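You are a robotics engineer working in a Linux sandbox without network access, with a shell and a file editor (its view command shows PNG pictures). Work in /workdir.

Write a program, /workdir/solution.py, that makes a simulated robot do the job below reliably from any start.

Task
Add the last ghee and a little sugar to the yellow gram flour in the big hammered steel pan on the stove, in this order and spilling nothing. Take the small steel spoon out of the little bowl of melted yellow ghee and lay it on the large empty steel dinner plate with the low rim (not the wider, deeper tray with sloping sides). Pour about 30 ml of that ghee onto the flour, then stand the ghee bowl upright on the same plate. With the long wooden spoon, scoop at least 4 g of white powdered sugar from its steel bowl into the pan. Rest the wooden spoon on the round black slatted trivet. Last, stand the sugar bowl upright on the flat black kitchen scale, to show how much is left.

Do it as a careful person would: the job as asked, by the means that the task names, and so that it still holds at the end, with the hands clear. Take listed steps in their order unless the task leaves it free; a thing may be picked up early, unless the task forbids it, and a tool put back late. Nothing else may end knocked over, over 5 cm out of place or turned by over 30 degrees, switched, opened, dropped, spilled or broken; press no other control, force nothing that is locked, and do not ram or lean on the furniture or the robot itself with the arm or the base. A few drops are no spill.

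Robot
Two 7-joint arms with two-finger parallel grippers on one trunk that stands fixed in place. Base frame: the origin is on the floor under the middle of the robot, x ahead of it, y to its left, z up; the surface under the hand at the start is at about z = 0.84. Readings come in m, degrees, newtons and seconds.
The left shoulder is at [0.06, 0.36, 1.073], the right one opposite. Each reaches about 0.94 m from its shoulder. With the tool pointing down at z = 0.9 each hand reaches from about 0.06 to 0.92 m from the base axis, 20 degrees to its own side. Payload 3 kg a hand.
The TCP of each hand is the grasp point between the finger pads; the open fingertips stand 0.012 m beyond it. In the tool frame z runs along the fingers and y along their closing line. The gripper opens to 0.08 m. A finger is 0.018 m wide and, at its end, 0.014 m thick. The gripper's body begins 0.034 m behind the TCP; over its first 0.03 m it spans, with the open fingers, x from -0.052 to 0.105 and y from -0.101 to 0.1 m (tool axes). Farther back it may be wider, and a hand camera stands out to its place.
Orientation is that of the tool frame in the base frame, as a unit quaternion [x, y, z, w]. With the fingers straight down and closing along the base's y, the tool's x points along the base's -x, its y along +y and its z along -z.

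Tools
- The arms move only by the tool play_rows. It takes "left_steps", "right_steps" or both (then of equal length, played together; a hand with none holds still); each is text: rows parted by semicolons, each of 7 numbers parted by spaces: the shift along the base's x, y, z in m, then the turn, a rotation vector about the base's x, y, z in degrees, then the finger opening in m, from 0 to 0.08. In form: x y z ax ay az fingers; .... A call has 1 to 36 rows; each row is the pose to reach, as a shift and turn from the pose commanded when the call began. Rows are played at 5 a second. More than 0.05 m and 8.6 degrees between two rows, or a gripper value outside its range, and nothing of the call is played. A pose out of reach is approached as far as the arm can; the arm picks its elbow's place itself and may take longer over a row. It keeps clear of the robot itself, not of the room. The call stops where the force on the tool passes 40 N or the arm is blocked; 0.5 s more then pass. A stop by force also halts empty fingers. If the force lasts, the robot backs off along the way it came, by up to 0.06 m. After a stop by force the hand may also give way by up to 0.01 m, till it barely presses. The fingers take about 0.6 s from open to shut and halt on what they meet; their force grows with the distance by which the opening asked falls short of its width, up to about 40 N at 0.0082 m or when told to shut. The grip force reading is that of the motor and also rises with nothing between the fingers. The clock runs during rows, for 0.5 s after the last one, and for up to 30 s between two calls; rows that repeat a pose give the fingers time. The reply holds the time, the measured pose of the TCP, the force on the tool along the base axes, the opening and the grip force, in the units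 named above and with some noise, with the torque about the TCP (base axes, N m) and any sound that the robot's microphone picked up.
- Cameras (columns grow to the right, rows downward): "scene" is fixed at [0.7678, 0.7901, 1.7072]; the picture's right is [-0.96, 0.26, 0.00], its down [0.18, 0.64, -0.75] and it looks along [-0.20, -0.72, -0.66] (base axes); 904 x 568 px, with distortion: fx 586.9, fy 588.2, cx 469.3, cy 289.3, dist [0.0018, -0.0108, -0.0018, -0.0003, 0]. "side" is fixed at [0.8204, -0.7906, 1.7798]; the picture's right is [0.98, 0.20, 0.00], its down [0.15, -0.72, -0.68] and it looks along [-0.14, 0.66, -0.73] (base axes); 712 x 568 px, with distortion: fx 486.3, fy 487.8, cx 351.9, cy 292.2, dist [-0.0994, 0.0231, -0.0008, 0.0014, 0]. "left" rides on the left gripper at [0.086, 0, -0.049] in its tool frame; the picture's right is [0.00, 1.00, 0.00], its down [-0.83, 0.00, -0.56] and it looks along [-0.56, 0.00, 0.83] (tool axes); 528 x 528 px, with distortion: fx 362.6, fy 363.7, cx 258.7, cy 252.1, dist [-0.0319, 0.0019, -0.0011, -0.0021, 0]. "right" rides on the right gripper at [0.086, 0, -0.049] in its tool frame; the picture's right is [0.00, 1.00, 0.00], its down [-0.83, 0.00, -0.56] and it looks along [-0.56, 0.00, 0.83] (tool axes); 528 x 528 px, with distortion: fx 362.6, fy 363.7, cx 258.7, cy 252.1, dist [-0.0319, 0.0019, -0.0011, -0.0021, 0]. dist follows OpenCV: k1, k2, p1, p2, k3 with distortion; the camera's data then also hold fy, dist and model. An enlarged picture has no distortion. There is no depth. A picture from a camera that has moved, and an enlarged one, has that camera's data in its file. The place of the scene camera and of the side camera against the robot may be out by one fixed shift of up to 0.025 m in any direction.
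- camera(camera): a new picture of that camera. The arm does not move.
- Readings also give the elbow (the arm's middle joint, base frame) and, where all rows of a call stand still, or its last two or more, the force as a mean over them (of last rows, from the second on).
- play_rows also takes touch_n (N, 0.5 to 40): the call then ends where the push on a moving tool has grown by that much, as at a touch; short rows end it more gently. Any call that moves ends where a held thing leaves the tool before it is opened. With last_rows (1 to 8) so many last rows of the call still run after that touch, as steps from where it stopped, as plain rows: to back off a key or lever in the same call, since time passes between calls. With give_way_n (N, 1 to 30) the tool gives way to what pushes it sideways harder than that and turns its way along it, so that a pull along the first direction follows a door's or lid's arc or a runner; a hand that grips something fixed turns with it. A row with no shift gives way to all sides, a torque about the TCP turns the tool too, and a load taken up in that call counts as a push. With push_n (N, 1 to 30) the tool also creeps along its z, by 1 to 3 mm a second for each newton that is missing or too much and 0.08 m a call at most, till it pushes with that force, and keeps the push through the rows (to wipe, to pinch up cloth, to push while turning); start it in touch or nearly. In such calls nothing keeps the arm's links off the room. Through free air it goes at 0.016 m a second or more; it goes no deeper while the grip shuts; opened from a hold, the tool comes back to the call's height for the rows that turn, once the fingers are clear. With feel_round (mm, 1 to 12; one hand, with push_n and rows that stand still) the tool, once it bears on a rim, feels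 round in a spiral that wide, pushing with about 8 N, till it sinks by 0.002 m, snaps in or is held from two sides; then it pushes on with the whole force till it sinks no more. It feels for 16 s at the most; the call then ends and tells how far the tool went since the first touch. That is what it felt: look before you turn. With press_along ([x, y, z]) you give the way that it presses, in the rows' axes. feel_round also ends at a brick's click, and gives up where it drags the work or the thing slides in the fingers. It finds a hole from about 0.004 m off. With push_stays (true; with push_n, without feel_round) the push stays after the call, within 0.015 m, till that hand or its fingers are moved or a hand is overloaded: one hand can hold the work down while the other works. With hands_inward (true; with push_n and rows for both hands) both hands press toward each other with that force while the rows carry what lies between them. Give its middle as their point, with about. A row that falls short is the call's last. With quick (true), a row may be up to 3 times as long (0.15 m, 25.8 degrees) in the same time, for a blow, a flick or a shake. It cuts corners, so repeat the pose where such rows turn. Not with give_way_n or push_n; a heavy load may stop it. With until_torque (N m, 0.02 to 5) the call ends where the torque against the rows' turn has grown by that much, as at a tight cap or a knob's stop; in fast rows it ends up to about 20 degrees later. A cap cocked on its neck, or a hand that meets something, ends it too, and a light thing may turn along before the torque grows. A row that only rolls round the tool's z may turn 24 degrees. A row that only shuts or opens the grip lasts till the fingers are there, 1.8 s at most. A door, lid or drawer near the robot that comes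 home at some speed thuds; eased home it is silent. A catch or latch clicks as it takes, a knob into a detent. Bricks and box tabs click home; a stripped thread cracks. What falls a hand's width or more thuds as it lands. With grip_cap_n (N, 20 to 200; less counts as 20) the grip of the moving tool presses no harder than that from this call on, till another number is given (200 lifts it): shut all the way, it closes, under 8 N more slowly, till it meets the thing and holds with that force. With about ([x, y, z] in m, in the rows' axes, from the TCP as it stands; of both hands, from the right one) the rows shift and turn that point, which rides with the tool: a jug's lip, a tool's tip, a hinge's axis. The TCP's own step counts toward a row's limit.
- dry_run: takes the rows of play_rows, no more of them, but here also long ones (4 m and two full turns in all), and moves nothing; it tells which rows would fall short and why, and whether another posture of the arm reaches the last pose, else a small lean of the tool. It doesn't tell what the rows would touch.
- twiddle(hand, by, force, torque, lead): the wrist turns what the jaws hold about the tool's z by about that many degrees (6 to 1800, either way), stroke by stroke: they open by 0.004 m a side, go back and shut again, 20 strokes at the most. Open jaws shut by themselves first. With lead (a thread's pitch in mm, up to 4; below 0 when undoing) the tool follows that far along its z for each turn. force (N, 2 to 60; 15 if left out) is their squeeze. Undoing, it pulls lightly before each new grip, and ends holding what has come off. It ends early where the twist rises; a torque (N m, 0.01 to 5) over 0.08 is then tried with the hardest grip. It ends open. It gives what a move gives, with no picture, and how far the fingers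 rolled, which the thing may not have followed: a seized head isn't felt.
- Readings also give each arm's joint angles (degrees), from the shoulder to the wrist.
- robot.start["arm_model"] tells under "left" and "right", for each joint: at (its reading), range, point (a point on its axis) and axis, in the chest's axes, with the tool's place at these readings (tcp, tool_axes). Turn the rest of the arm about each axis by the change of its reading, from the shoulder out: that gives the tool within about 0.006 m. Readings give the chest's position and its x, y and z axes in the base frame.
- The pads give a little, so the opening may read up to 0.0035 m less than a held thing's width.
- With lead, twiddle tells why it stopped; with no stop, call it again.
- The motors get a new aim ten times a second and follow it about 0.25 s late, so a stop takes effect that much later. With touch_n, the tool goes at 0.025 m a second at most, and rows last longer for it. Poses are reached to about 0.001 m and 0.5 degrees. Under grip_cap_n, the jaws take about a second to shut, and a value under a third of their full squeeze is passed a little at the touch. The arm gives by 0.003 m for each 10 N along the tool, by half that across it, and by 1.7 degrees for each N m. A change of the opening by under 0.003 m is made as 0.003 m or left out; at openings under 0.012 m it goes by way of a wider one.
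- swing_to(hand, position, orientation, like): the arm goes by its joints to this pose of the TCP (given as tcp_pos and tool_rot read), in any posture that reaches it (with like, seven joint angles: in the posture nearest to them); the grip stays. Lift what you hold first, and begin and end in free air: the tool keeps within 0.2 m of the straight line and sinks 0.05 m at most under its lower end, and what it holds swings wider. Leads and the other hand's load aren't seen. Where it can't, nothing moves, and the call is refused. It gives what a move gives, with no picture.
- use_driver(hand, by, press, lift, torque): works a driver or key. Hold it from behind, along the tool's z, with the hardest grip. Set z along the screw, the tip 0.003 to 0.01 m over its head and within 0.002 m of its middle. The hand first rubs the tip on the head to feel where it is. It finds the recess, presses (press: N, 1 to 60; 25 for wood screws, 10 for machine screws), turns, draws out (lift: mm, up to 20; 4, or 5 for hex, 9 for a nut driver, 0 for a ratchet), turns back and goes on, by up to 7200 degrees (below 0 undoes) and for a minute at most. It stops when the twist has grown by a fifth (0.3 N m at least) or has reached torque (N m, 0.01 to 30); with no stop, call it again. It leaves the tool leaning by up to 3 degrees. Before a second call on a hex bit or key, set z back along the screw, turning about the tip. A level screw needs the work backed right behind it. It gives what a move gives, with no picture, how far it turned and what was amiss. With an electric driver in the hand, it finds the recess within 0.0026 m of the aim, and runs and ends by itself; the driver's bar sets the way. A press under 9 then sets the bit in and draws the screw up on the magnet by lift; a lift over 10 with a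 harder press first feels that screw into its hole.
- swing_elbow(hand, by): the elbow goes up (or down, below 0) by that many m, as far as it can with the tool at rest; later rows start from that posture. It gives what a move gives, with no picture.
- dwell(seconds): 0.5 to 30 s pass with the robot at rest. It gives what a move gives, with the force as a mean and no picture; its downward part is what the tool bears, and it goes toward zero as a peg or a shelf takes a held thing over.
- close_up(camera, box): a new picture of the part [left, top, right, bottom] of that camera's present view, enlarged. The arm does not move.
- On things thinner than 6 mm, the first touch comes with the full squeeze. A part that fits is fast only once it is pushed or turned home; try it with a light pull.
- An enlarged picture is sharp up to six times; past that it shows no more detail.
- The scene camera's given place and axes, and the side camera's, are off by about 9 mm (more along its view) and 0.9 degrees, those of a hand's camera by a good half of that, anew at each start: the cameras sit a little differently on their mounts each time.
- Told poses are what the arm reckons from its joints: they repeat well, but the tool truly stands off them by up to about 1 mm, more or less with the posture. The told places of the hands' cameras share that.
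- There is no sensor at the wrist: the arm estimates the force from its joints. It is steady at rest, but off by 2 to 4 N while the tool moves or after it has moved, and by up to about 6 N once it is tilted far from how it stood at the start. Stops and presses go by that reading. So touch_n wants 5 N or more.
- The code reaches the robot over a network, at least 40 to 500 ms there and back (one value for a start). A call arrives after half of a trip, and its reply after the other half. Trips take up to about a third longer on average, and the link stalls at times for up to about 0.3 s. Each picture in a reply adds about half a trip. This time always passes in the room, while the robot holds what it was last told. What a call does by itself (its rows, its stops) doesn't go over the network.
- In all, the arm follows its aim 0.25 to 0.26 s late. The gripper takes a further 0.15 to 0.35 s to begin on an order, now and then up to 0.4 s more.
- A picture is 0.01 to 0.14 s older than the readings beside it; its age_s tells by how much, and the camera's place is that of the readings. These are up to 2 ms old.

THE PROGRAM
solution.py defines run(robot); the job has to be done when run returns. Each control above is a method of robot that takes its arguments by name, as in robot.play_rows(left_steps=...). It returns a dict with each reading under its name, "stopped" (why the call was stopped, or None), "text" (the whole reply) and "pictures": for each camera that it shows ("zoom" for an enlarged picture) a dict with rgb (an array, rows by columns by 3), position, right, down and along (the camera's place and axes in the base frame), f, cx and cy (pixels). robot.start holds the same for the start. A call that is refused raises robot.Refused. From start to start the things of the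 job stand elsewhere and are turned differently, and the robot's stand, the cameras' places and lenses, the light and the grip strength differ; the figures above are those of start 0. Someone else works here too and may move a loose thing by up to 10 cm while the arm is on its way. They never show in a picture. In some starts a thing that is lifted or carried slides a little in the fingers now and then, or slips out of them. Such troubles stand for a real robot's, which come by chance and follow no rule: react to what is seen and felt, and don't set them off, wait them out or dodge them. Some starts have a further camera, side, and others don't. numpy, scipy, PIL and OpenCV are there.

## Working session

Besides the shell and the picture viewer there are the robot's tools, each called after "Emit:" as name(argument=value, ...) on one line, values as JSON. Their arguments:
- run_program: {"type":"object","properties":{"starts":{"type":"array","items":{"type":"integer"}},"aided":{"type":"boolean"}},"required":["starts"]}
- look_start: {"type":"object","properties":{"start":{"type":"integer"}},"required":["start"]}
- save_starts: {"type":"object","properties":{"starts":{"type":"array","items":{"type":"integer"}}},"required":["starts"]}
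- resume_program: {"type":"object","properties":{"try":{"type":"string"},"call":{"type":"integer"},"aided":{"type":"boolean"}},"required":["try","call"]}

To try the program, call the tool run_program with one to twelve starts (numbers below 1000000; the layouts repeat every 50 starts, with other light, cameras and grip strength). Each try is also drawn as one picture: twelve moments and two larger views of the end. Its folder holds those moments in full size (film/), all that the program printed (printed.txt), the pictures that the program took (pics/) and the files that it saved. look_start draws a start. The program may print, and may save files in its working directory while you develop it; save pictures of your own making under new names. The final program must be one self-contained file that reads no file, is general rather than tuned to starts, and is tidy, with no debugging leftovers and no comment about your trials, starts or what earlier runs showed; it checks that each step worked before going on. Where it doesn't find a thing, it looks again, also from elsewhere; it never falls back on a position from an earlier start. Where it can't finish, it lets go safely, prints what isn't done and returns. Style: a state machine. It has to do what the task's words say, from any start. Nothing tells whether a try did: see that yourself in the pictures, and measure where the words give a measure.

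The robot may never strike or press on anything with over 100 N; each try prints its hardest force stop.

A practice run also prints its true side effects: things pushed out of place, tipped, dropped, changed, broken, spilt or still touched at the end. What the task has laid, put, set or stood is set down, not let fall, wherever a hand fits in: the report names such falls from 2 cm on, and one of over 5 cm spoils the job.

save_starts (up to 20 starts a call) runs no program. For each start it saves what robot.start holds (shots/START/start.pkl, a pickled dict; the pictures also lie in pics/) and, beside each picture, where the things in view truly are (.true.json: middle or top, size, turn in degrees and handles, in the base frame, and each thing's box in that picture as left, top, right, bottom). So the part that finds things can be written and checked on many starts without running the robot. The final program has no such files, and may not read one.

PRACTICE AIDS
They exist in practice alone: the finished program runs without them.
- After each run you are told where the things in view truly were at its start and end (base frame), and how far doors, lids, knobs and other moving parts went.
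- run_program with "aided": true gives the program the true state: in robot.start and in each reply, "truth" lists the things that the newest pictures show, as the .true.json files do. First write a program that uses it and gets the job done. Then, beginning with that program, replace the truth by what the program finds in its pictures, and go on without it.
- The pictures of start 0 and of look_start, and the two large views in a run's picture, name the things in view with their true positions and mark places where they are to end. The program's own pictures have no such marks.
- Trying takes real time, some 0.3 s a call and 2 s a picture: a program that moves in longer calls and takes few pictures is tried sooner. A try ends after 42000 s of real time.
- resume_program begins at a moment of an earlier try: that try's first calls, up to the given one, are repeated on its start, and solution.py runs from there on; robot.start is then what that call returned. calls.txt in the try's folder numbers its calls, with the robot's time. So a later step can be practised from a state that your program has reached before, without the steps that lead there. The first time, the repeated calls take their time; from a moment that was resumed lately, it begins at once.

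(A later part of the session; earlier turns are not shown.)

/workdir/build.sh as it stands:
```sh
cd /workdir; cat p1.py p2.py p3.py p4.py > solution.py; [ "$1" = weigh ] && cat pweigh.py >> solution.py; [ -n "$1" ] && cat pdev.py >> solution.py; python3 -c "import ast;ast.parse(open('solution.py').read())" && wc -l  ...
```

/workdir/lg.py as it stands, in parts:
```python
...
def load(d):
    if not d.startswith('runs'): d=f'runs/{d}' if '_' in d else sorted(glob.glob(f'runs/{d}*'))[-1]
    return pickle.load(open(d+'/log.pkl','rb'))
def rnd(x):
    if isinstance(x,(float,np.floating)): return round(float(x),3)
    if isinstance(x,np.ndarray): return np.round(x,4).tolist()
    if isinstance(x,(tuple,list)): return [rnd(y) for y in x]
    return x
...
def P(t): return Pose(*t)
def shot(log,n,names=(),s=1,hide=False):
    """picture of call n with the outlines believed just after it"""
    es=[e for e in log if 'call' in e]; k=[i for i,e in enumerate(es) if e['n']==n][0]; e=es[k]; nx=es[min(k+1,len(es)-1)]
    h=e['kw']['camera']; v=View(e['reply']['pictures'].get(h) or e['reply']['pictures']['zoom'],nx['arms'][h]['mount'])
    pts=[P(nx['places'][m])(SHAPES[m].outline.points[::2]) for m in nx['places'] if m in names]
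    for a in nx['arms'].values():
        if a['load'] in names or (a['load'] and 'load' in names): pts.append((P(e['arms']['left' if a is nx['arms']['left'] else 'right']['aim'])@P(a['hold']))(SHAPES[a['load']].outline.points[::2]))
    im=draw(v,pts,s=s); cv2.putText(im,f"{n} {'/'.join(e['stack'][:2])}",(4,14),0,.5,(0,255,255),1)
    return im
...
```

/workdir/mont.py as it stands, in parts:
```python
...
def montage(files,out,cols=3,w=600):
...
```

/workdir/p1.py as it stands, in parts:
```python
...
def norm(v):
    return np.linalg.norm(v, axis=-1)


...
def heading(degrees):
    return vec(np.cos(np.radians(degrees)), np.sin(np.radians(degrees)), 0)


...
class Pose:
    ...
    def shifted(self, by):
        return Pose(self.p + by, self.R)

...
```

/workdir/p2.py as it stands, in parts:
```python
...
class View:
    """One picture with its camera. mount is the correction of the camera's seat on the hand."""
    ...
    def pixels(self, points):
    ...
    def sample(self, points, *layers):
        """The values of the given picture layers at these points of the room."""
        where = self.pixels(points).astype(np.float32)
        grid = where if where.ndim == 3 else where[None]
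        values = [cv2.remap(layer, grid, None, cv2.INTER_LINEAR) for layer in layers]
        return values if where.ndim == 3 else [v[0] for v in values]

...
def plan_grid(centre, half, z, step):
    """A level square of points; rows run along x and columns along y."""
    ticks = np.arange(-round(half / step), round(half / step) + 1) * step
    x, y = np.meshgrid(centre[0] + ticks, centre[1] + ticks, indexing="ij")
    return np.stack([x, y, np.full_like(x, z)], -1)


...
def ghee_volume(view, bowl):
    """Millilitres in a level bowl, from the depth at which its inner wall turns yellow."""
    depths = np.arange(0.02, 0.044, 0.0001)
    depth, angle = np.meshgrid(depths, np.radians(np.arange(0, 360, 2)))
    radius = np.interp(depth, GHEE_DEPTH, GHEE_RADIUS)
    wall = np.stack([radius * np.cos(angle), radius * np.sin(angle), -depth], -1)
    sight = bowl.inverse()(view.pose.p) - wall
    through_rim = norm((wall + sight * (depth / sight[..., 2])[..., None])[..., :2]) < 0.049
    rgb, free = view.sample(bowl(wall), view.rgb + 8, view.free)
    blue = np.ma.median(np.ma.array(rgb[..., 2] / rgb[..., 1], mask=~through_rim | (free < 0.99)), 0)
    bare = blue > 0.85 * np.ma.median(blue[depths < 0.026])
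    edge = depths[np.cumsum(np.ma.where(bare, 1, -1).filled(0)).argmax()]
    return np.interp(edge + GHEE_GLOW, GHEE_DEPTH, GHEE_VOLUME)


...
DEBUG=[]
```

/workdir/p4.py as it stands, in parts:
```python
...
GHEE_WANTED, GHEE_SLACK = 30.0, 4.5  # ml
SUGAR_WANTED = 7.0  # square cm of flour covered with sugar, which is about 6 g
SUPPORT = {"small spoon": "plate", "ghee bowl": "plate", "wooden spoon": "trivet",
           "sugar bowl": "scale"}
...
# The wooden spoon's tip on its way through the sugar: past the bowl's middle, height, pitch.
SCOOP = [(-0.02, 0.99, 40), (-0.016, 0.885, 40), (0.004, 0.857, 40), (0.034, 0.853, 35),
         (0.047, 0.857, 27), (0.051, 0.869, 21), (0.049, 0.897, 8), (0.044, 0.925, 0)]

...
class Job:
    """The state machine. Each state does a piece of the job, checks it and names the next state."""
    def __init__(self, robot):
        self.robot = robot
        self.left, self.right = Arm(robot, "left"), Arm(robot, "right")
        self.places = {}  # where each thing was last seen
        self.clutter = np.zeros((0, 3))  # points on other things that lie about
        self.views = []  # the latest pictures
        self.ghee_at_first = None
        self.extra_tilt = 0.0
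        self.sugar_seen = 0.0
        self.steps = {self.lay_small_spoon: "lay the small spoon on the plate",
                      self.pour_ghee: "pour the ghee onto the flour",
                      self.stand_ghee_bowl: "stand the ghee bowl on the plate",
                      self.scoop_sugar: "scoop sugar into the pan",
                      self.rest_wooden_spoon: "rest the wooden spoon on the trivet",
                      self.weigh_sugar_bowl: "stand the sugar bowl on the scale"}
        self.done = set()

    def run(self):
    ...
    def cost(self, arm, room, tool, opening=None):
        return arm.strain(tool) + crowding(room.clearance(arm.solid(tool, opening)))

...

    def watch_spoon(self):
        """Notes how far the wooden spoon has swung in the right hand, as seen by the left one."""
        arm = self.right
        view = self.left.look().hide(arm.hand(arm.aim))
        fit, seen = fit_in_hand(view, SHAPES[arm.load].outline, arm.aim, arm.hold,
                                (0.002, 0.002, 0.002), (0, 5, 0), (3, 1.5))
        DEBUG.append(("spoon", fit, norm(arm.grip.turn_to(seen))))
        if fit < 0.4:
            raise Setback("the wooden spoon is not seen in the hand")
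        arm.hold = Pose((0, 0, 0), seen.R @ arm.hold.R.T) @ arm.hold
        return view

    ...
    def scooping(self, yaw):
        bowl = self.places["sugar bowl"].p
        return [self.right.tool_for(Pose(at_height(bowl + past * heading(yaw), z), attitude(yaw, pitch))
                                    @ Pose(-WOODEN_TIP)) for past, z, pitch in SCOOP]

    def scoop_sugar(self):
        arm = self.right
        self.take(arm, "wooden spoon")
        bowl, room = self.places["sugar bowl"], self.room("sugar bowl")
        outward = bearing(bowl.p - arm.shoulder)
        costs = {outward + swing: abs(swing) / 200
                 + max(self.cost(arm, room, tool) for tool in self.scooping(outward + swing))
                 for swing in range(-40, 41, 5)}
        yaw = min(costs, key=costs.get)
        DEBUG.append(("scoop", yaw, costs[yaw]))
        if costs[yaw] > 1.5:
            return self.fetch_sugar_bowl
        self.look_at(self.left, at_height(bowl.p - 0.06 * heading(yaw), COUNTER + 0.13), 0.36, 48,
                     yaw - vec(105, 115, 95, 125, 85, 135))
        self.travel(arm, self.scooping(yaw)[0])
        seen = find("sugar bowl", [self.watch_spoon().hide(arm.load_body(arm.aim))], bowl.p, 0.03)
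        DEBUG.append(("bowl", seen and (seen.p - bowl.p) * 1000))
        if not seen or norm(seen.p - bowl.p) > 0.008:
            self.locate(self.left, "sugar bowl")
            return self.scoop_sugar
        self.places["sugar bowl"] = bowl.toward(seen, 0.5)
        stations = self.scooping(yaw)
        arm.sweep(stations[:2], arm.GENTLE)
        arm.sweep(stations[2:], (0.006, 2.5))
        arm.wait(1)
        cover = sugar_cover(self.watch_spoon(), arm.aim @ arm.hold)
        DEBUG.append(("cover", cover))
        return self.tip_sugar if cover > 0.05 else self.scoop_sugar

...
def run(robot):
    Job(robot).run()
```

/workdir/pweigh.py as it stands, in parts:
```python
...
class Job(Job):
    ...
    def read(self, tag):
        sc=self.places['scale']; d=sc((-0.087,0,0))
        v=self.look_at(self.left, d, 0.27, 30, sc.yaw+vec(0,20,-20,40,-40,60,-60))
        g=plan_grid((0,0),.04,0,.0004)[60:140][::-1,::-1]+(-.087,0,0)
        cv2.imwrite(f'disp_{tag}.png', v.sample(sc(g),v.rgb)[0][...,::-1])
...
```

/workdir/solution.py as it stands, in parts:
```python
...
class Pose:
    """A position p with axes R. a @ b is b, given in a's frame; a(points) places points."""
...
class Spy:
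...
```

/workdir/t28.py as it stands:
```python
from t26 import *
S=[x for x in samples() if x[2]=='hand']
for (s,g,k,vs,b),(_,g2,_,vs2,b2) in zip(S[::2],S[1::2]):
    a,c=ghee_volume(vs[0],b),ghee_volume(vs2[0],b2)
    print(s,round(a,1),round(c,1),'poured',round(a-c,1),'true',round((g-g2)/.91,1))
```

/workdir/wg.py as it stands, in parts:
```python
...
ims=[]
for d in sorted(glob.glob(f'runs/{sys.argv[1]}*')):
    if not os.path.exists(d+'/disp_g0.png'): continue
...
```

View /workdir/tmp/m.jpg

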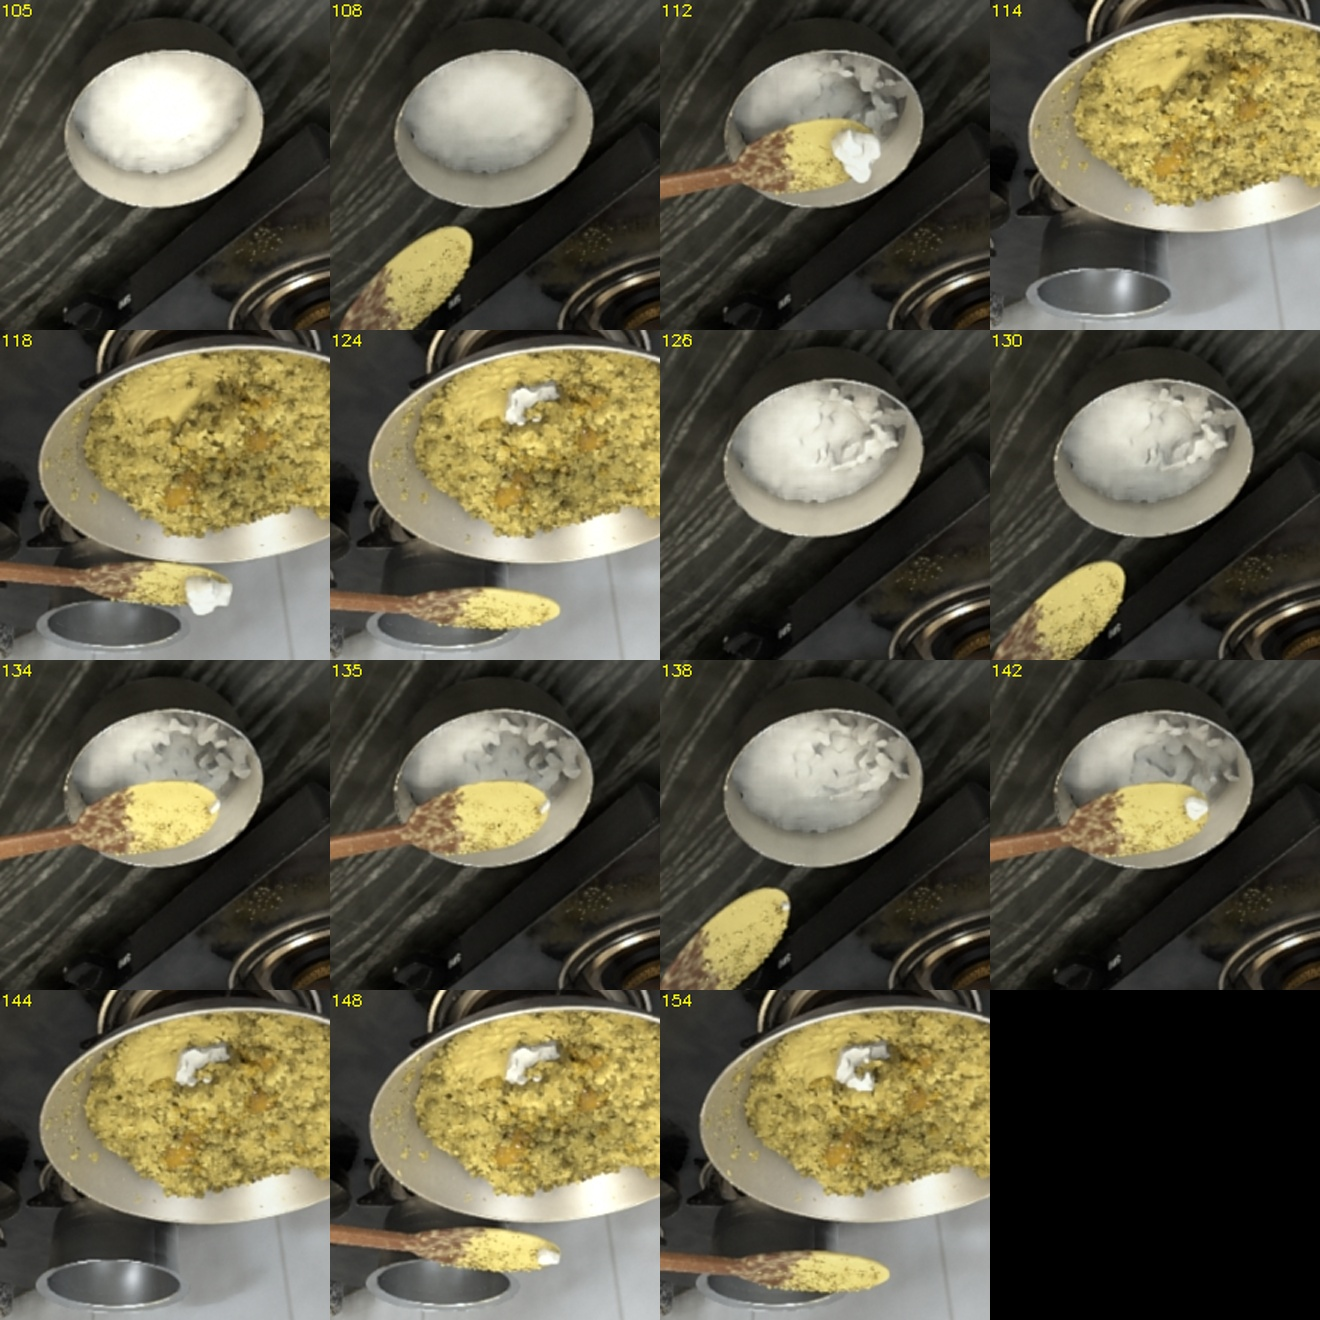

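```bash
cd /workdir; python3 - <<'E'
def sub(f,a,b):
    s=open(f).read(); assert s.count(a)==1,(f,a,s.count(a)); open(f,'w').write(s.replace(a,b))
sub('p2.py','''    blue = np.ma.median(np.ma.array(rgb[..., 2] / rgb[..., 1], mask=~through_rim | (free < 0.99)), 0)
''','''    rgb = np.ma.array(rgb)
    rgb[~through_rim | (free < 0.99)] = np.ma.masked
    blue = np.ma.median(rgb[..., 2] / rgb[..., 1], axis=0)
''')
sub('p4.py','''SCOOP = [(-0.02, 0.99, 40), (-0.016, 0.885, 40), (0.004, 0.857, 40), (0.034, 0.853, 35),
         (0.047, 0.857, 27), (0.051, 0.869, 21), (0.049, 0.897, 8), (0.044, 0.925, 0)]''','''SCOOP = [(-0.02, 0.99, 40), (-0.016, 0.885, 40), (0.004, 0.854, 40), (0.034, 0.849, 36),
         (0.052, 0.852, 28), (0.057, 0.866, 21.5), (0.056, 0.897, 8), (0.05, 0.925, 0)]''')
sub('p4.py','''        costs = {outward + swing: abs(swing) / 200
                 + max(self.cost(arm, room, tool) for tool in self.scooping(outward + swing))
                 for swing in range(-40, 41, 5)}
        yaw = min(costs, key=costs.get)
        DEBUG.append(("scoop", yaw, costs[yaw]))
        if costs[yaw] > 1.5:
            return self.fetch_sugar_bowl
''','''        costs = {yaw: abs(yaw - outward) / 200
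                 + max(self.cost(arm, room, tool) for tool in self.scooping(yaw))
                 for yaw in outward + np.arange(-50, 51, 5)}
        if min(costs.values()) > 1.5:
            return self.fetch_sugar_bowl
        yaw = min(costs, key=lambda yaw: costs[yaw] + sum(
            max(0, 1 - abs(yaw - furrow) / 40) for furrow in self.furrows))
        DEBUG.append(("scoop", yaw, costs[yaw]))
''')
sub('p4.py','''        stations = self.scooping(yaw)
''','''        self.furrows.append(yaw)
        stations = self.scooping(yaw)
''')
sub('p4.py','''        self.sugar_seen = 0.0
''','''        self.furrows = []  # the headings along which sugar has been scooped away
        self.sugar_seen = 0.0
''')
E
python3 t28.py | head -3
cat > mkres.py <<'E'
# mkres.py RUN n 'code' : solution.py = current parts + state of RUN after call n + code (dev only)
from lg import *
import subprocess
log=load(sys.argv[1]); es=[e for e in log if 'call' in e]; n=int(sys.argv[2]); k=[i for i,e in enumerate(es) if e['n']==n][0]; e=es[k+1]
L=lambda t: f"Pose({np.asarray(t[0]).tolist()},np.array({np.asarray(t[1]).tolist()}))"
subprocess.run('sh build.sh dev',shell=True)
s="\ndef run(robot):\n    spy=Spy(robot); spy.job=job=Job(spy)\n"
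for m,p in es[k]['places'].items(): s+=f"    job.places[{m!r}]={L(p)}\n"
for h,a in es[k]['arms'].items():
    s+=f"    a=job.{h}; a.mount=np.array({a['mount'].tolist()}); a.load={a['load']!r}\n"
    if a['load']: s+=f"    a.grip=a.hold={L(a['hold'])}; a.opening=0.0\n"
s+="    try:\n"+"".join("        "+l+"\n" for l in sys.argv[3].split('\n'))
s+="    finally:\n        while DEBUG: spy.log.append(dict(n=spy.n,debug=DEBUG.pop(0)))\n        pickle.dump(spy.log,open('log.pkl','wb')); print([np.round(e['debug'][1:],2).tolist() for e in spy.log if e.get('debug',[0])[0] in('cover','scoop')])\n"
open('solution.py','a').write(s)
E
python3 mkres.py 016_start240 103 'for k in range(3):
    if job.scoop_sugar()==job.tip_sugar: job.tip_sugar()'; sed -n 100,106p runs/016_start240/calls.txt | cut -c1-100
```

```text
24 58.7 37.5 poured 21.2 true 19.8
33 53.9 31.5 poured 22.4 true 24.2
7 59.3 32.5 poured 26.8 true 24.2
1357 solution.py
100 261.7 s play_rows
101 263.4 s play_rows
102 265.0 s play_rows
103 266.2 s dwell
104 269.7 s play_rows
105 270.0 s camera
106 273.7 s play_rows
```

Emit:
resume_program(try="016_start240", call=103)

```text
start 240: the program ran to its end; ended at 447 s after 66 calls; force stops 0; side effects: wooden spoon is still touched; picture: runs/017_start240/film.png
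truly, at the start (base frame, m): steel ghee spoon middle [0.511, -0.07, 0.875], turned -140.0 degrees; steel dinner plate middle [0.33, -0.12, 0.854], turned -90.0 degrees; steel ghee bowl middle [0.539, -0.053, 0.864], turned -90.0 degrees; hammered steel kadhai pan middle [0.85, 0.15, 1.001], turned -90.0 degrees; wooden spoon middle [0.347, 0.092, 0.859], turned -90.0 degrees; steel sugar bowl middle [0.588, 0.217, 0.871], turned 55.0 degrees; trivet middle [0.614, -0.274, 0.849], turned 86.0 degrees; kitchen scale pan top [0.338, 0.39, 0.858], turned -90.0 degrees
truly, at the end (base frame, m): steel ghee spoon middle [0.384, -0.135, 0.846], turned -105.0 degrees; steel dinner plate middle [0.33, -0.12, 0.854], turned -90.0 degrees; steel ghee bowl middle [0.29, -0.147, 0.868], turned -88.0 degrees; hammered steel kadhai pan middle [0.85, 0.15, 1.001], turned -90.0 degrees; wooden spoon middle [0.703, 0.061, 1.144], turned -147.0 degrees; steel sugar bowl middle [0.588, 0.217, 0.871], turned 55.0 degrees; trivet middle [0.614, -0.274, 0.849], turned 86.0 degrees; kitchen scale pan top [0.338, 0.39, 0.858], turned -90.0 degrees; left gas knob middle [0.677, -0.017, 0.889], turned to -0.0 degrees (shut 0.0, open 180.0); middle gas knob middle [0.677, -0.126, 0.889], turned to -0.0 degrees (shut 0.0, open 180.0); small black tempering pan middle [0.755, -0.238, 0.958], turned -142.0 degrees; right gas knob middle [0.677, -0.238, 0.889], turned to -0.0 degrees (shut 0.0, open 180.0); left brass burner middle [0.842, 0.153, 0.943], turned -90.0 degrees; black pan support middle [0.842, 0.153, 0.943], turned -54.0 degrees; middle brass burner middle [0.957, -0.112, 0.943], turned -90.0 degrees; steel pot middle [0.977, -0.135, 1.008], turned -90.0 degrees
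truly, parts that move: right gas knob turns from 0 (shut) to 180 (open) degrees: -0 at the start, -0 to -0 on the way, -0 at the end; middle gas knob turns from 0 (shut) to 180 (open) degrees: -0 at the start, -0 to -0 on the way, -0 at the end; left gas knob turns from 0 (shut) to 180 (open) degrees: -0 at the start, -0 to -0 on the way, -0 at the end; kitchen scale tare button slides from 0 (shut) to 2 (open) mm: -0 at the start, -0 to -0 on the way, -0 at the end
sugar covers 10 square cm of the flour
sugar covers 14 square cm of the flour
sugar covers 20 square cm of the flour
[[47.67, 0.0], [0.31], [87.69, 0.2], [0.28], [7.7, 0.2], [0.2]]
```

```bash
cd /workdir
cat > sc.py <<'E'
from lg import *
log=load(sys.argv[1]); es=[e for e in log if e.get('call')=='camera' and 'watch_spoon' in e['stack']]
ims=[]
for e in es:
    v=View(e['reply']['pictures']['left'],e['arms']['left']['mount'])
    c=P(e['places']['sugar bowl']).p+[0,0,.03] if 'scoop_sugar' in e['stack'] else P(e['places']['pan']).p+[-.04,-.02,.02]
    u=v.pixels(c).astype(int).clip(110,418); im=v.rgb[u[1]-110:u[1]+110,u[0]-110:u[0]+110,::-1].astype(np.uint8).copy()
    cv2.putText(im,str(e['n']),(0,10),0,.35,(0,255,255),1); ims.append(im)
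montage(ims,'tmp/m.jpg',4,260)
E
python3 sc.py 017_start240
```

```text
(no output)
```

View /workdir/tmp/m.jpg

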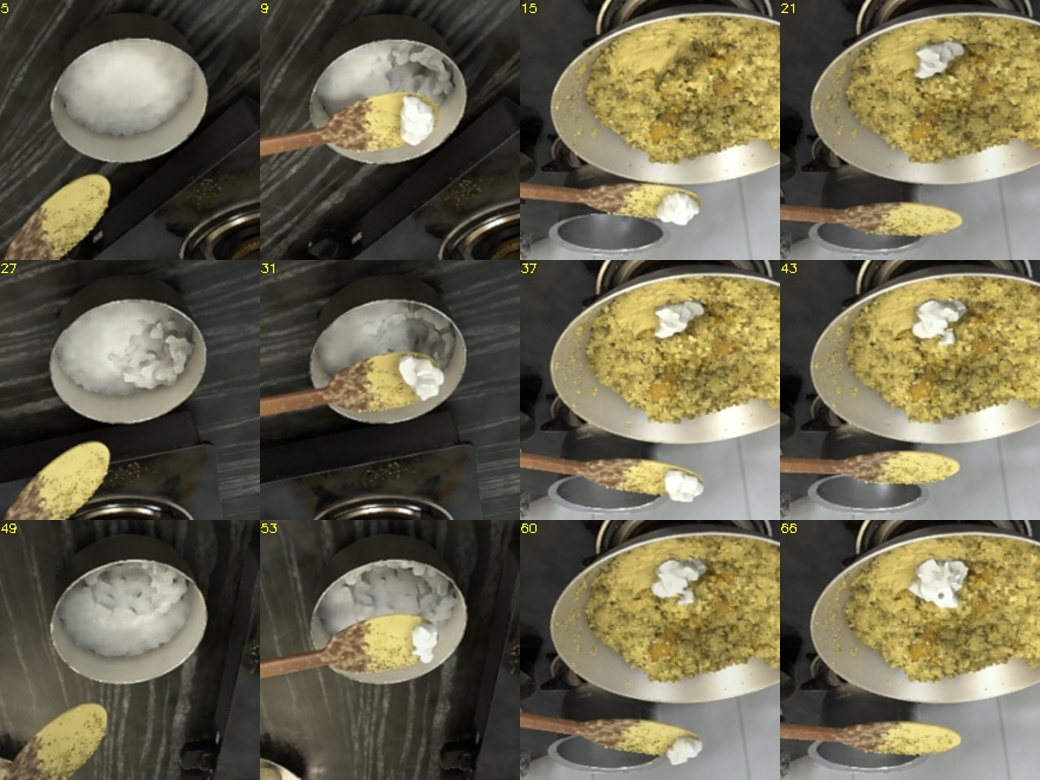

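```bash
cd /workdir; python3 - <<'E'
def sub(f,a,b):
    s=open(f).read(); assert s.count(a)==1,(f,a,s.count(a)); open(f,'w').write(s.replace(a,b))
sub('p4.py',"SUGAR_WANTED = 7.0  # square cm of flour covered with sugar, which is about 6 g","SUGAR_WANTED = 9.0  # square cm of flour covered with sugar, which is about 7 g")
E
cat > pshift.py <<'E'


# ---- dev: stale beliefs, as if things had been moved after the last look
class Job(Job):
    def off(self, key):
        if not hasattr(self,'had'):
            self.had=set(); self.rng=np.random.default_rng(int(abs(self.robot.start['right_tcp_pos'][0])*1e4))
        if key in self.had: return np.zeros(3)
        self.had.add(key); v=self.rng.uniform(.02,.1)*heading(self.rng.uniform(0,360))
        if 'bowl' in key or 'trivet' in key: v[0]=-abs(v[0])
        print('shift',key,(v*100).round(1)[:2]); return v
    def grasp(self, arm, name, seen):
        v=self.off(name); seen=self.places[name]=seen.shifted(v)
        if name=='wooden spoon': self.places['sugar bowl']=self.places['sugar bowl'].shifted(self.off('bowl for scoop'))
        super().grasp(arm,name,seen)
    def locate_support(self, arm, yaw):
        s=SUPPORT[arm.load]; self.places[s]=self.places[s].shifted(self.off('early '+s+arm.load[:2])*.9)
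        super().locate_support(arm,yaw)
        self.places[s]=self.places[s].shifted(self.off(s+arm.load[:2]))
E
cat > build.sh <<'E'
cd /workdir
if [ -z "$1" ]; then cat p1.py p2.py p3.py p4.py | grep -v DEBUG > solution.py
else cat p1.py p2.py p3.py p4.py > solution.py; [ "$1" != dev ] && cat p$1.py >> solution.py; cat pdev.py >> solution.py; fi
python3 -c "import ast;ast.parse(open('solution.py').read())" && wc -l solution.py
E
sh build.sh shift
python3 - <<'E'
import sys; sys.path.insert(0,'/workdir')
from lg import *
for d in sorted(glob.glob('runs/01[346]*')):
    try: es=[e for e in load(d) if 'call' in e]
    except Exception: continue
    out=[]; held=set()
    for a,b in zip(es,es[1:]):
        held|={x['load'] for x in b['arms'].values()}
        for n in a['places']:
            m=norm(a['places'][n][0]-b['places'][n][0])
            if m>.015 and n not in held: out.append((n,b['n'],round(m*1000)))
    if out: print(d,out)
E
```

```text
1376 solution.py
```

Emit:
run_program(starts=[260,271,229])

```text
start 260: the program ran to its end; ended at 704 s after 271 calls; force stops 0; side effects: none; picture: runs/018_start260/film.png
truly, at the start (base frame, m): steel ghee spoon middle [0.511, -0.12, 0.875], turned -140.0 degrees; steel dinner plate middle [0.33, -0.17, 0.854], turned -90.0 degrees; steel ghee bowl middle [0.539, -0.103, 0.864], turned -90.0 degrees; hammered steel kadhai pan middle [0.85, 0.1, 1.001], turned -90.0 degrees; wooden spoon middle [0.347, 0.042, 0.859], turned -90.0 degrees; steel sugar bowl middle [0.599, 0.138, 0.871], turned 43.0 degrees; trivet middle [0.5, -0.34, 0.849], turned -90.0 degrees; kitchen scale pan top [0.338, 0.34, 0.858], turned -90.0 degrees
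truly, at the end (base frame, m): steel ghee spoon middle [0.381, -0.18, 0.846], turned -105.0 degrees; steel dinner plate middle [0.33, -0.17, 0.854], turned -90.0 degrees; steel ghee bowl middle [0.286, -0.195, 0.868], turned -86.0 degrees; hammered steel kadhai pan middle [0.85, 0.1, 1.001], turned -90.0 degrees; wooden spoon middle [0.489, -0.358, 0.861], turned -120.0 degrees; steel sugar bowl middle [0.339, 0.342, 0.889], turned -49.0 degrees; trivet middle [0.5, -0.34, 0.849], turned -90.0 degrees; kitchen scale pan top [0.338, 0.34, 0.858], turned -90.0 degrees; tall steel besan tin lid middle [0.6, -0.7, 0.965], turned -90.0 degrees; steel raisin bowl middle [0.51, 0.555, 0.86], turned -90.0 degrees; steel gas lighter middle [0.532, -0.575, 0.849], turned -90.0 degrees; lighter plunger middle [0.532, -0.656, 0.85], slid to -0.0 (shut 0.0, open 0.014); tall steel besan tin middle [0.6, -0.7, 0.905], turned -90.0 degrees; steel cashew bowl middle [0.52, 0.445, 0.86], turned -90.0 degrees; short steel ghee tin lid middle [0.56, -0.85, 0.92], turned -90.0 degrees; steel almond bowl middle [0.515, 0.335, 0.86], turned -90.0 degrees
truly, parts that move: lighter plunger slides from 0 (shut) to 14 (open) mm: -0 at the start, -0 to -0 on the way, -0 at the end; middle gas knob turns from 0 (shut) to 180 (open) degrees: -0 at the start, -0 to -0 on the way, -0 at the end; right gas knob turns from 0 (shut) to 180 (open) degrees: -0 at the start, -0 to -0 on the way, -0 at the end; left gas knob turns from 0 (shut) to 180 (open) degrees: -0 at the start, -0 to -0 on the way, -0 at the end; kitchen scale tare button slides from 0 (shut) to 2 (open) mm: -0 at the start, -0 to -0 on the way, -0 at the end; top drawer slides from 0 (shut) to 475 (open) mm: 0 at the start,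 0 to 0 on the way, 0 at the end; second drawer slides from 0 (shut) to 475 (open) mm: 0 at the start, 0 to 0 on the way, 0 at the end
shift small spoon [-8.9 -2.9]
lay_small_spoon: the small spoon is no longer where it was seen
shift early platesm [6.2 3.7]
shift platesm [0.5 3. ]
shift ghee bowl [-8.5 -1.9]
pour_ghee: the ghee bowl is no longer where it was seen
poured about 31 ml of ghee
shift early plategh [ 1.5 -1.4]
shift plategh [-1.8  6.5]
shift wooden spoon [ 3.2 -2.3]
shift bowl for scoop [-1.9  4.4]
scoop_sugar: the wooden spoon is no longer where it was seen
sugar covers 18 square cm of the flour
shift early trivetwo [-3.7  7. ]
shift trivetwo [-4.2  8.1]
shift sugar bowl [-3.7  8.5]
weigh_sugar_bowl: the sugar bowl is no longer where it was seen
shift early scalesu [-4.7 -0.6]
shift scalesu [-2.1  4. ]
All done.

start 271: the program ran to its end; ended at 640 s after 268 calls; force stops 0; side effects: none; picture: runs/018_start271/film.png
truly, at the start (base frame, m): steel ghee spoon middle [0.611, -0.07, 0.875], turned -140.0 degrees; steel dinner plate middle [0.43, -0.12, 0.854], turned -90.0 degrees; steel ghee bowl middle [0.639, -0.053, 0.864], turned -90.0 degrees; hammered steel kadhai pan middle [0.95, 0.15, 1.001], turned -90.0 degrees; wooden spoon middle [0.447, 0.092, 0.859], turned -90.0 degrees; steel sugar bowl middle [0.656, 0.233, 0.871], turned 107.0 degrees; trivet middle [0.677, -0.326, 0.849], turned -84.0 degrees; kitchen scale pan top [0.438, 0.39, 0.858], turned -90.0 degrees
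truly, at the end (base frame, m): steel ghee spoon middle [0.483, -0.129, 0.846], turned -105.0 degrees; steel dinner plate middle [0.43, -0.12, 0.854], turned -90.0 degrees; steel ghee bowl middle [0.392, -0.145, 0.868], turned -87.0 degrees; hammered steel kadhai pan middle [0.95, 0.15, 1.001], turned -90.0 degrees; wooden spoon middle [0.613, -0.322, 0.86], turned -130.0 degrees; steel sugar bowl middle [0.445, 0.395, 0.889], turned -18.0 degrees; trivet middle [0.677, -0.326, 0.849], turned -84.0 degrees; kitchen scale pan top [0.438, 0.39, 0.858], turned -90.0 degrees; tall steel besan tin lid middle [0.7, -0.65, 0.965], turned -90.0 degrees; steel raisin bowl middle [0.61, 0.605, 0.86], turned -90.0 degrees; kitchen scale middle [0.42, 0.39, 0.849], turned -90.0 degrees; steel cashew bowl middle [0.62, 0.495, 0.86], turned -90.0 degrees; lighter plunger middle [0.632, -0.606, 0.85], slid to -0.0 (shut 0.0, open 0.014); steel gas lighter middle [0.632, -0.525, 0.849], turned -90.0 degrees; tall steel besan tin middle [0.7, -0.65, 0.905], turned -90.0 degrees; short steel ghee tin lid middle [0.66, -0.8, 0.92], turned -90.0 degrees
truly, parts that move: lighter plunger slides from 0 (shut) to 14 (open) mm: -0 at the start, -0 to -0 on the way, -0 at the end; kitchen scale tare button slides from 0 (shut) to 2 (open) mm: -0 at the start, -0 to -0 on the way, -0 at the end; right gas knob turns from 0 (shut) to 180 (open) degrees: -0 at the start, -0 to -0 on the way, -0 at the end; middle gas knob turns from 0 (shut) to 180 (open) degrees: -0 at the start, -0 to -0 on the way, -0 at the end; left gas knob turns from 0 (shut) to 180 (open) degrees: -0 at the start, -0 to -0 on the way, -0 at the end; top drawer slides from 0 (shut) to 475 (open) mm: 0 at the start,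 0 to 0 on the way, 0 at the end; second drawer slides from 0 (shut) to 475 (open) mm: 0 at the start, 0 to 0 on the way, 0 at the end
shift small spoon [-0.7 -2.1]
lay_small_spoon: the small spoon is no longer where it was seen
shift early platesm [-6.1 -3.1]
shift platesm [0.7 5.6]
shift ghee bowl [-7.1  2.8]
pour_ghee: the ghee bowl is no longer where it was seen
poured about 28 ml of ghee
shift early plategh [-3.6 -0.4]
shift plategh [0.  5.5]
shift wooden spoon [1.9 5.9]
shift bowl for scoop [-5.5  1. ]
scoop_sugar: the fingers met something on their way to the wooden spoon
sugar covers 13 square cm of the flour
shift early trivetwo [-7.7 -4.9]
shift trivetwo [-5.1  2. ]
shift sugar bowl [-9.  -1.1]
weigh_sugar_bowl: the sugar bowl is no longer where it was seen
shift early scalesu [4.9 8.1]
shift scalesu [-9.4  1.9]
All done.

start 229: the program ran to its end; ended at 842 s after 311 calls; force stops 0; side effects: none; picture: runs/018_start229/film.png
truly, at the start (base frame, m): steel ghee spoon middle [0.511, -0.071, 0.875], turned -140.0 degrees; steel dinner plate middle [0.33, -0.12, 0.854], turned -90.0 degrees; steel ghee bowl middle [0.538, -0.054, 0.864], turned -90.0 degrees; hammered steel kadhai pan middle [0.85, 0.15, 1.001], turned -90.0 degrees; wooden spoon middle [0.347, 0.092, 0.859], turned -90.0 degrees; steel sugar bowl middle [0.542, 0.232, 0.871], turned -46.0 degrees; trivet middle [0.598, -0.242, 0.849], turned -85.0 degrees; kitchen scale pan top [0.338, 0.39, 0.858], turned -90.0 degrees
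truly, at the end (base frame, m): steel ghee spoon middle [0.386, -0.136, 0.846], turned -105.0 degrees; steel dinner plate middle [0.33, -0.12, 0.854], turned -90.0 degrees; steel ghee bowl middle [0.291, -0.149, 0.868], turned -97.0 degrees; hammered steel kadhai pan middle [0.85, 0.15, 1.001], turned -90.0 degrees; wooden spoon middle [0.576, -0.232, 0.861], turned 115.0 degrees; steel sugar bowl middle [0.344, 0.394, 0.889], turned 35.0 degrees; trivet middle [0.598, -0.242, 0.849], turned -85.0 degrees; kitchen scale pan top [0.338, 0.39, 0.858], turned -90.0 degrees; tall steel besan tin lid middle [0.6, -0.65, 0.965], turned -90.0 degrees; steel raisin bowl middle [0.51, 0.605, 0.86], turned -90.0 degrees; tall steel besan tin middle [0.6, -0.65, 0.905], turned -90.0 degrees; lighter plunger middle [0.532, -0.606, 0.85], slid to -0.0 (shut 0.0, open 0.014); steel cashew bowl middle [0.52, 0.495, 0.86], turned -90.0 degrees; steel gas lighter middle [0.532, -0.526, 0.849], turned -90.0 degrees; short steel ghee tin lid middle [0.56, -0.8, 0.92], turned -90.0 degrees; steel almond bowl middle [0.515, 0.385, 0.86], turned -90.0 degrees
truly, parts that move: lighter plunger slides from 0 (shut) to 14 (open) mm: -0 at the start, -0 to -0 on the way, -0 at the end; right gas knob turns from 0 (shut) to 180 (open) degrees: -0 at the start, -0 to -0 on the way, -0 at the end; middle gas knob turns from 0 (shut) to 180 (open) degrees: -0 at the start, -0 to -0 on the way, -0 at the end; left gas knob turns from 0 (shut) to 180 (open) degrees: -0 at the start, -0 to -0 on the way, -0 at the end; kitchen scale tare button slides from 0 (shut) to 2 (open) mm: -0 at the start, -0 to -0 on the way, -0 at the end; top drawer slides from 0 (shut) to 475 (open) mm: 0 at the start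, 0 to 0 on the way, 0 at the end; second drawer slides from 0 (shut) to 475 (open) mm: 0 at the start, 0 to 0 on the way, 0 at the end
shift small spoon [-4.7  4.7]
lay_small_spoon: the small spoon is no longer where it was seen
shift early platesm [-3.3  3.3]
shift platesm [-1.  -7.5]
shift ghee bowl [-3.1  3. ]
pour_ghee: the ghee bowl is no longer where it was seen
pour_ghee: the ghee bowl slipped out of the fingers
poured about 24 ml of ghee
poured about 31 ml of ghee
shift early plategh [ 2.6 -5.9]
shift plategh [ 4.3 -7.7]
shift wooden spoon [-1.8  5. ]
shift bowl for scoop [-7.6  1.9]
scoop_sugar: the fingers met something on their way to the wooden spoon
sugar covers 28 square cm of the flour
shift early trivetwo [-3.8 -1.2]
shift trivetwo [-7.6  5. ]
shift sugar bowl [-3.5  2.1]
weigh_sugar_bowl: the sugar bowl is no longer where it was seen
shift early scalesu [ 0.7 -2.4]
shift scalesu [-6.6 -2. ]
All done.
```

```bash
cd /workdir
cat > chk.py <<'E'
from lg import *
ims=[]
for d in sorted(glob.glob(f'runs/{sys.argv[1]}*')):
    log=load(d); es=[e for e in log if 'call' in e]
    e=[e for e in es if e['call']=='camera' and 'weigh_sugar_bowl' in e['stack']][-2]
    sc=P(es[-1]['places']['scale'])
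    v=View(e['reply']['pictures']['left'],e['arms']['left']['mount'])
    g=plan_grid((0,0),.04,0,.0004)[60:140][::-1,::-1]+(-.087,0,0)
    im=v.sample(sc(g),v.rgb)[0][...,::-1].astype(np.uint8).copy(); cv2.putText(im,d[14:],(0,10),0,.35,(0,255,255),1); ims.append(im)
    D=[e['debug'] for e in log if 'debug' in e]
    print(d[5:],[rnd(x[1:]) for x in D if x[0] in('gauge','cover')],'down',[round(float(x[2])*1000,1) for x in D if x[0]=='down'],'spoon',[rnd(x[1:]) for x in D if x[0]=='spoon'])
    print('   still',' '.join(f'{x[1][:6]}={x[2]:.2f}' for x in D if x[0]=='still'))
montage(ims,'tmp/d.jpg',4,200)
E
python3 chk.py 018; python3 lg.py 018_start229 | grep -A12 -B6 "left the tool" | cut -c1-210 | head -40; python3 sc.py 018_start229
python3 -c "
import cv2,numpy as np
a=cv2.imread('tmp/m.jpg');b=cv2.imread('tmp/d.jpg');b=np.pad(b,((0,0),(0,a.shape[1]-b.shape[1]),(0,0)));cv2.imwrite('tmp/m.jpg',np.vstack([a,b]))"
```

```text
018_start229 [[61.12, 37.5, 51.72], [61.12, 30.0, 54.72], [0.506]] down [0.0, 1.4, 0.0, -5.5] spoon [[1.013, 0.043], [1.019, 0.029], [1.071, 1.448], [0.661, 0.322], [0.968, 1.515]]
   still small =0.10 small =1.59 plate=0.02 plate=1.63 ghee b=-0.01 ghee b=2.03 ghee b=2.01 pan=1.60 pan=1.73 plate=-0.01 plate=0.61 wooden=0.57 wooden=1.38 trivet=0.25 trivet=0.95 sugar =0.08 sugar =1.88 scale=-0.04 scale=0.63
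018_start260 [[55.704, 24.82, 54.558], [0.466]] down [0.0, 1.1, 0.0, -1.8] spoon [[1.33, 0.068], [1.362, 0.091], [1.119, 0.666], [0.942, 0.402], [1.147, 0.614]]
   still small =-0.13 small =1.57 plate=0.13 plate=1.11 ghee b=-0.04 ghee b=2.05 pan=1.57 plate=-0.01 plate=0.65 wooden=0.06 wooden=1.42 trivet=0.00 trivet=0.85 sugar =0.14 sugar =2.07 scale=-0.01 scale=0.52
018_start271 [[55.704, 27.58, 54.558], [0.348]] down [0.0, 0.7, 0.0, -2.3] spoon [[1.217, 0.91], [1.314, 0.852], [1.211, 0.539], [0.966, 1.006], [1.161, 1.211]]
   still small =0.21 small =1.56 plate=-0.01 plate=1.22 ghee b=0.02 ghee b=2.05 pan=1.57 plate=0.09 plate=0.63 wooden=0.46 wooden=1.30 trivet=0.42 sugar =-0.08 sugar =1.99 scale=-0.03 scale=0.30
87 camera take/grasp/grasp [('camera', 'left')]
   D 87 ['ref', 'ghee bowl', 1.405, [0.8764, -1.9595, 1.6169]]
88 play_rows take/grasp/grasp [('left_steps', 4)] t=233.9 p=[0.5299, -0.0037, 0.9095] F=[1.5, 0.5, -1.0] gap=0.0031 j=[12, 19, 25, 125, 3, 29, -138]
89 dwell take/grasp/grasp [('seconds', 0.5)] t=235.3 p=[0.4201, -0.5798, 1.1932] F=[0.6, 0.1, -0.1] gap=0.0799 j=[-8, -27, -20, 126, -9, 80, -24]
90 camera grasp/grasp/make_sure_of_bowl [('camera', 'left')]
   D 90 ['hold', 'ghee bowl', 1.317, [-0.3412, 0.0848, 0.0285], [-0.229, -0.0829, 0.0]]
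91 play_rows pour_ghee/gauge_ghee/travel [('left_steps', 16)] t=238.3 p=[0.5299, -0.0034, 0.9878] F=[1.4, 0.3, 0.5] gap=0.0 j=[10, 10, 27, 123, 7, 39, -139] STOP stopped in row 7 (left hand): the held thing lef
92 play_rows back_off [('left_steps', 3)] t=240.2 p=[0.53, -0.0035, 0.9878] F=[1.2, 0.2, 0.7] gap=0.0299 j=[10, 10, 27, 122, 7, 39, -139]
93 play_rows locate/look_at/travel [('left_steps', 1)] t=241.8 p=[0.5299, -0.0034, 0.9997] F=[1.5, 0.1, 0.0] gap=0.0799 j=[9, 9, 27, 122, 8, 40, -139]
94 play_rows locate/look_at/travel [('left_steps', 19)] t=246.5 p=[0.5384, -0.0768, 1.0547] F=[0.3, -0.1, 1.2] gap=0.0799 j=[38, 34, 15, 72, -26, 98, -37]
95 camera take/locate/look_at [('camera', 'left')]
96 play_rows locate/look_at/travel [('left_steps', 7)] t=249.4 p=[0.5191, 0.0035, 1.0474] F=[0.8, -0.6, 0.8] gap=0.0799 j=[23, 8, 16, 112, -4, 62, -30]
97 camera take/locate/look_at [('camera', 'left')]
   D 97 ['ghee bowl', 1.61, 1.39]
98 play_rows grasp/grasp/travel [('left_steps', 19)] t=254.9 p=[0.5081, 0.036, 0.9995] F=[0.5, 0.6, 1.1] gap=0.0303 j=[17, 2, 18, 131, 11, 37, -134]
99 play_rows grasp/grasp/travel [('left_steps', 3)] t=256.4 p=[0.5083, 0.0354, 0.9285] F=[0.3, 0.8, 1.3] gap=0.0303 j=[17, 10, 18, 134, 10, 27, -133]
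100 camera take/grasp/grasp [('camera', 'left')]
   D 100 ['still', 'ghee bowl', 2.007]
101 play_rows take/grasp/grasp [('left_steps', 17), ('touch_n', 6)] t=261.3 p=[0.5116, 0.0253, 0.8787] F=[0.8, 0.1, 1.4] gap=0.0303 j=[19, 17, 17, 132, 7, 21, -131]
```

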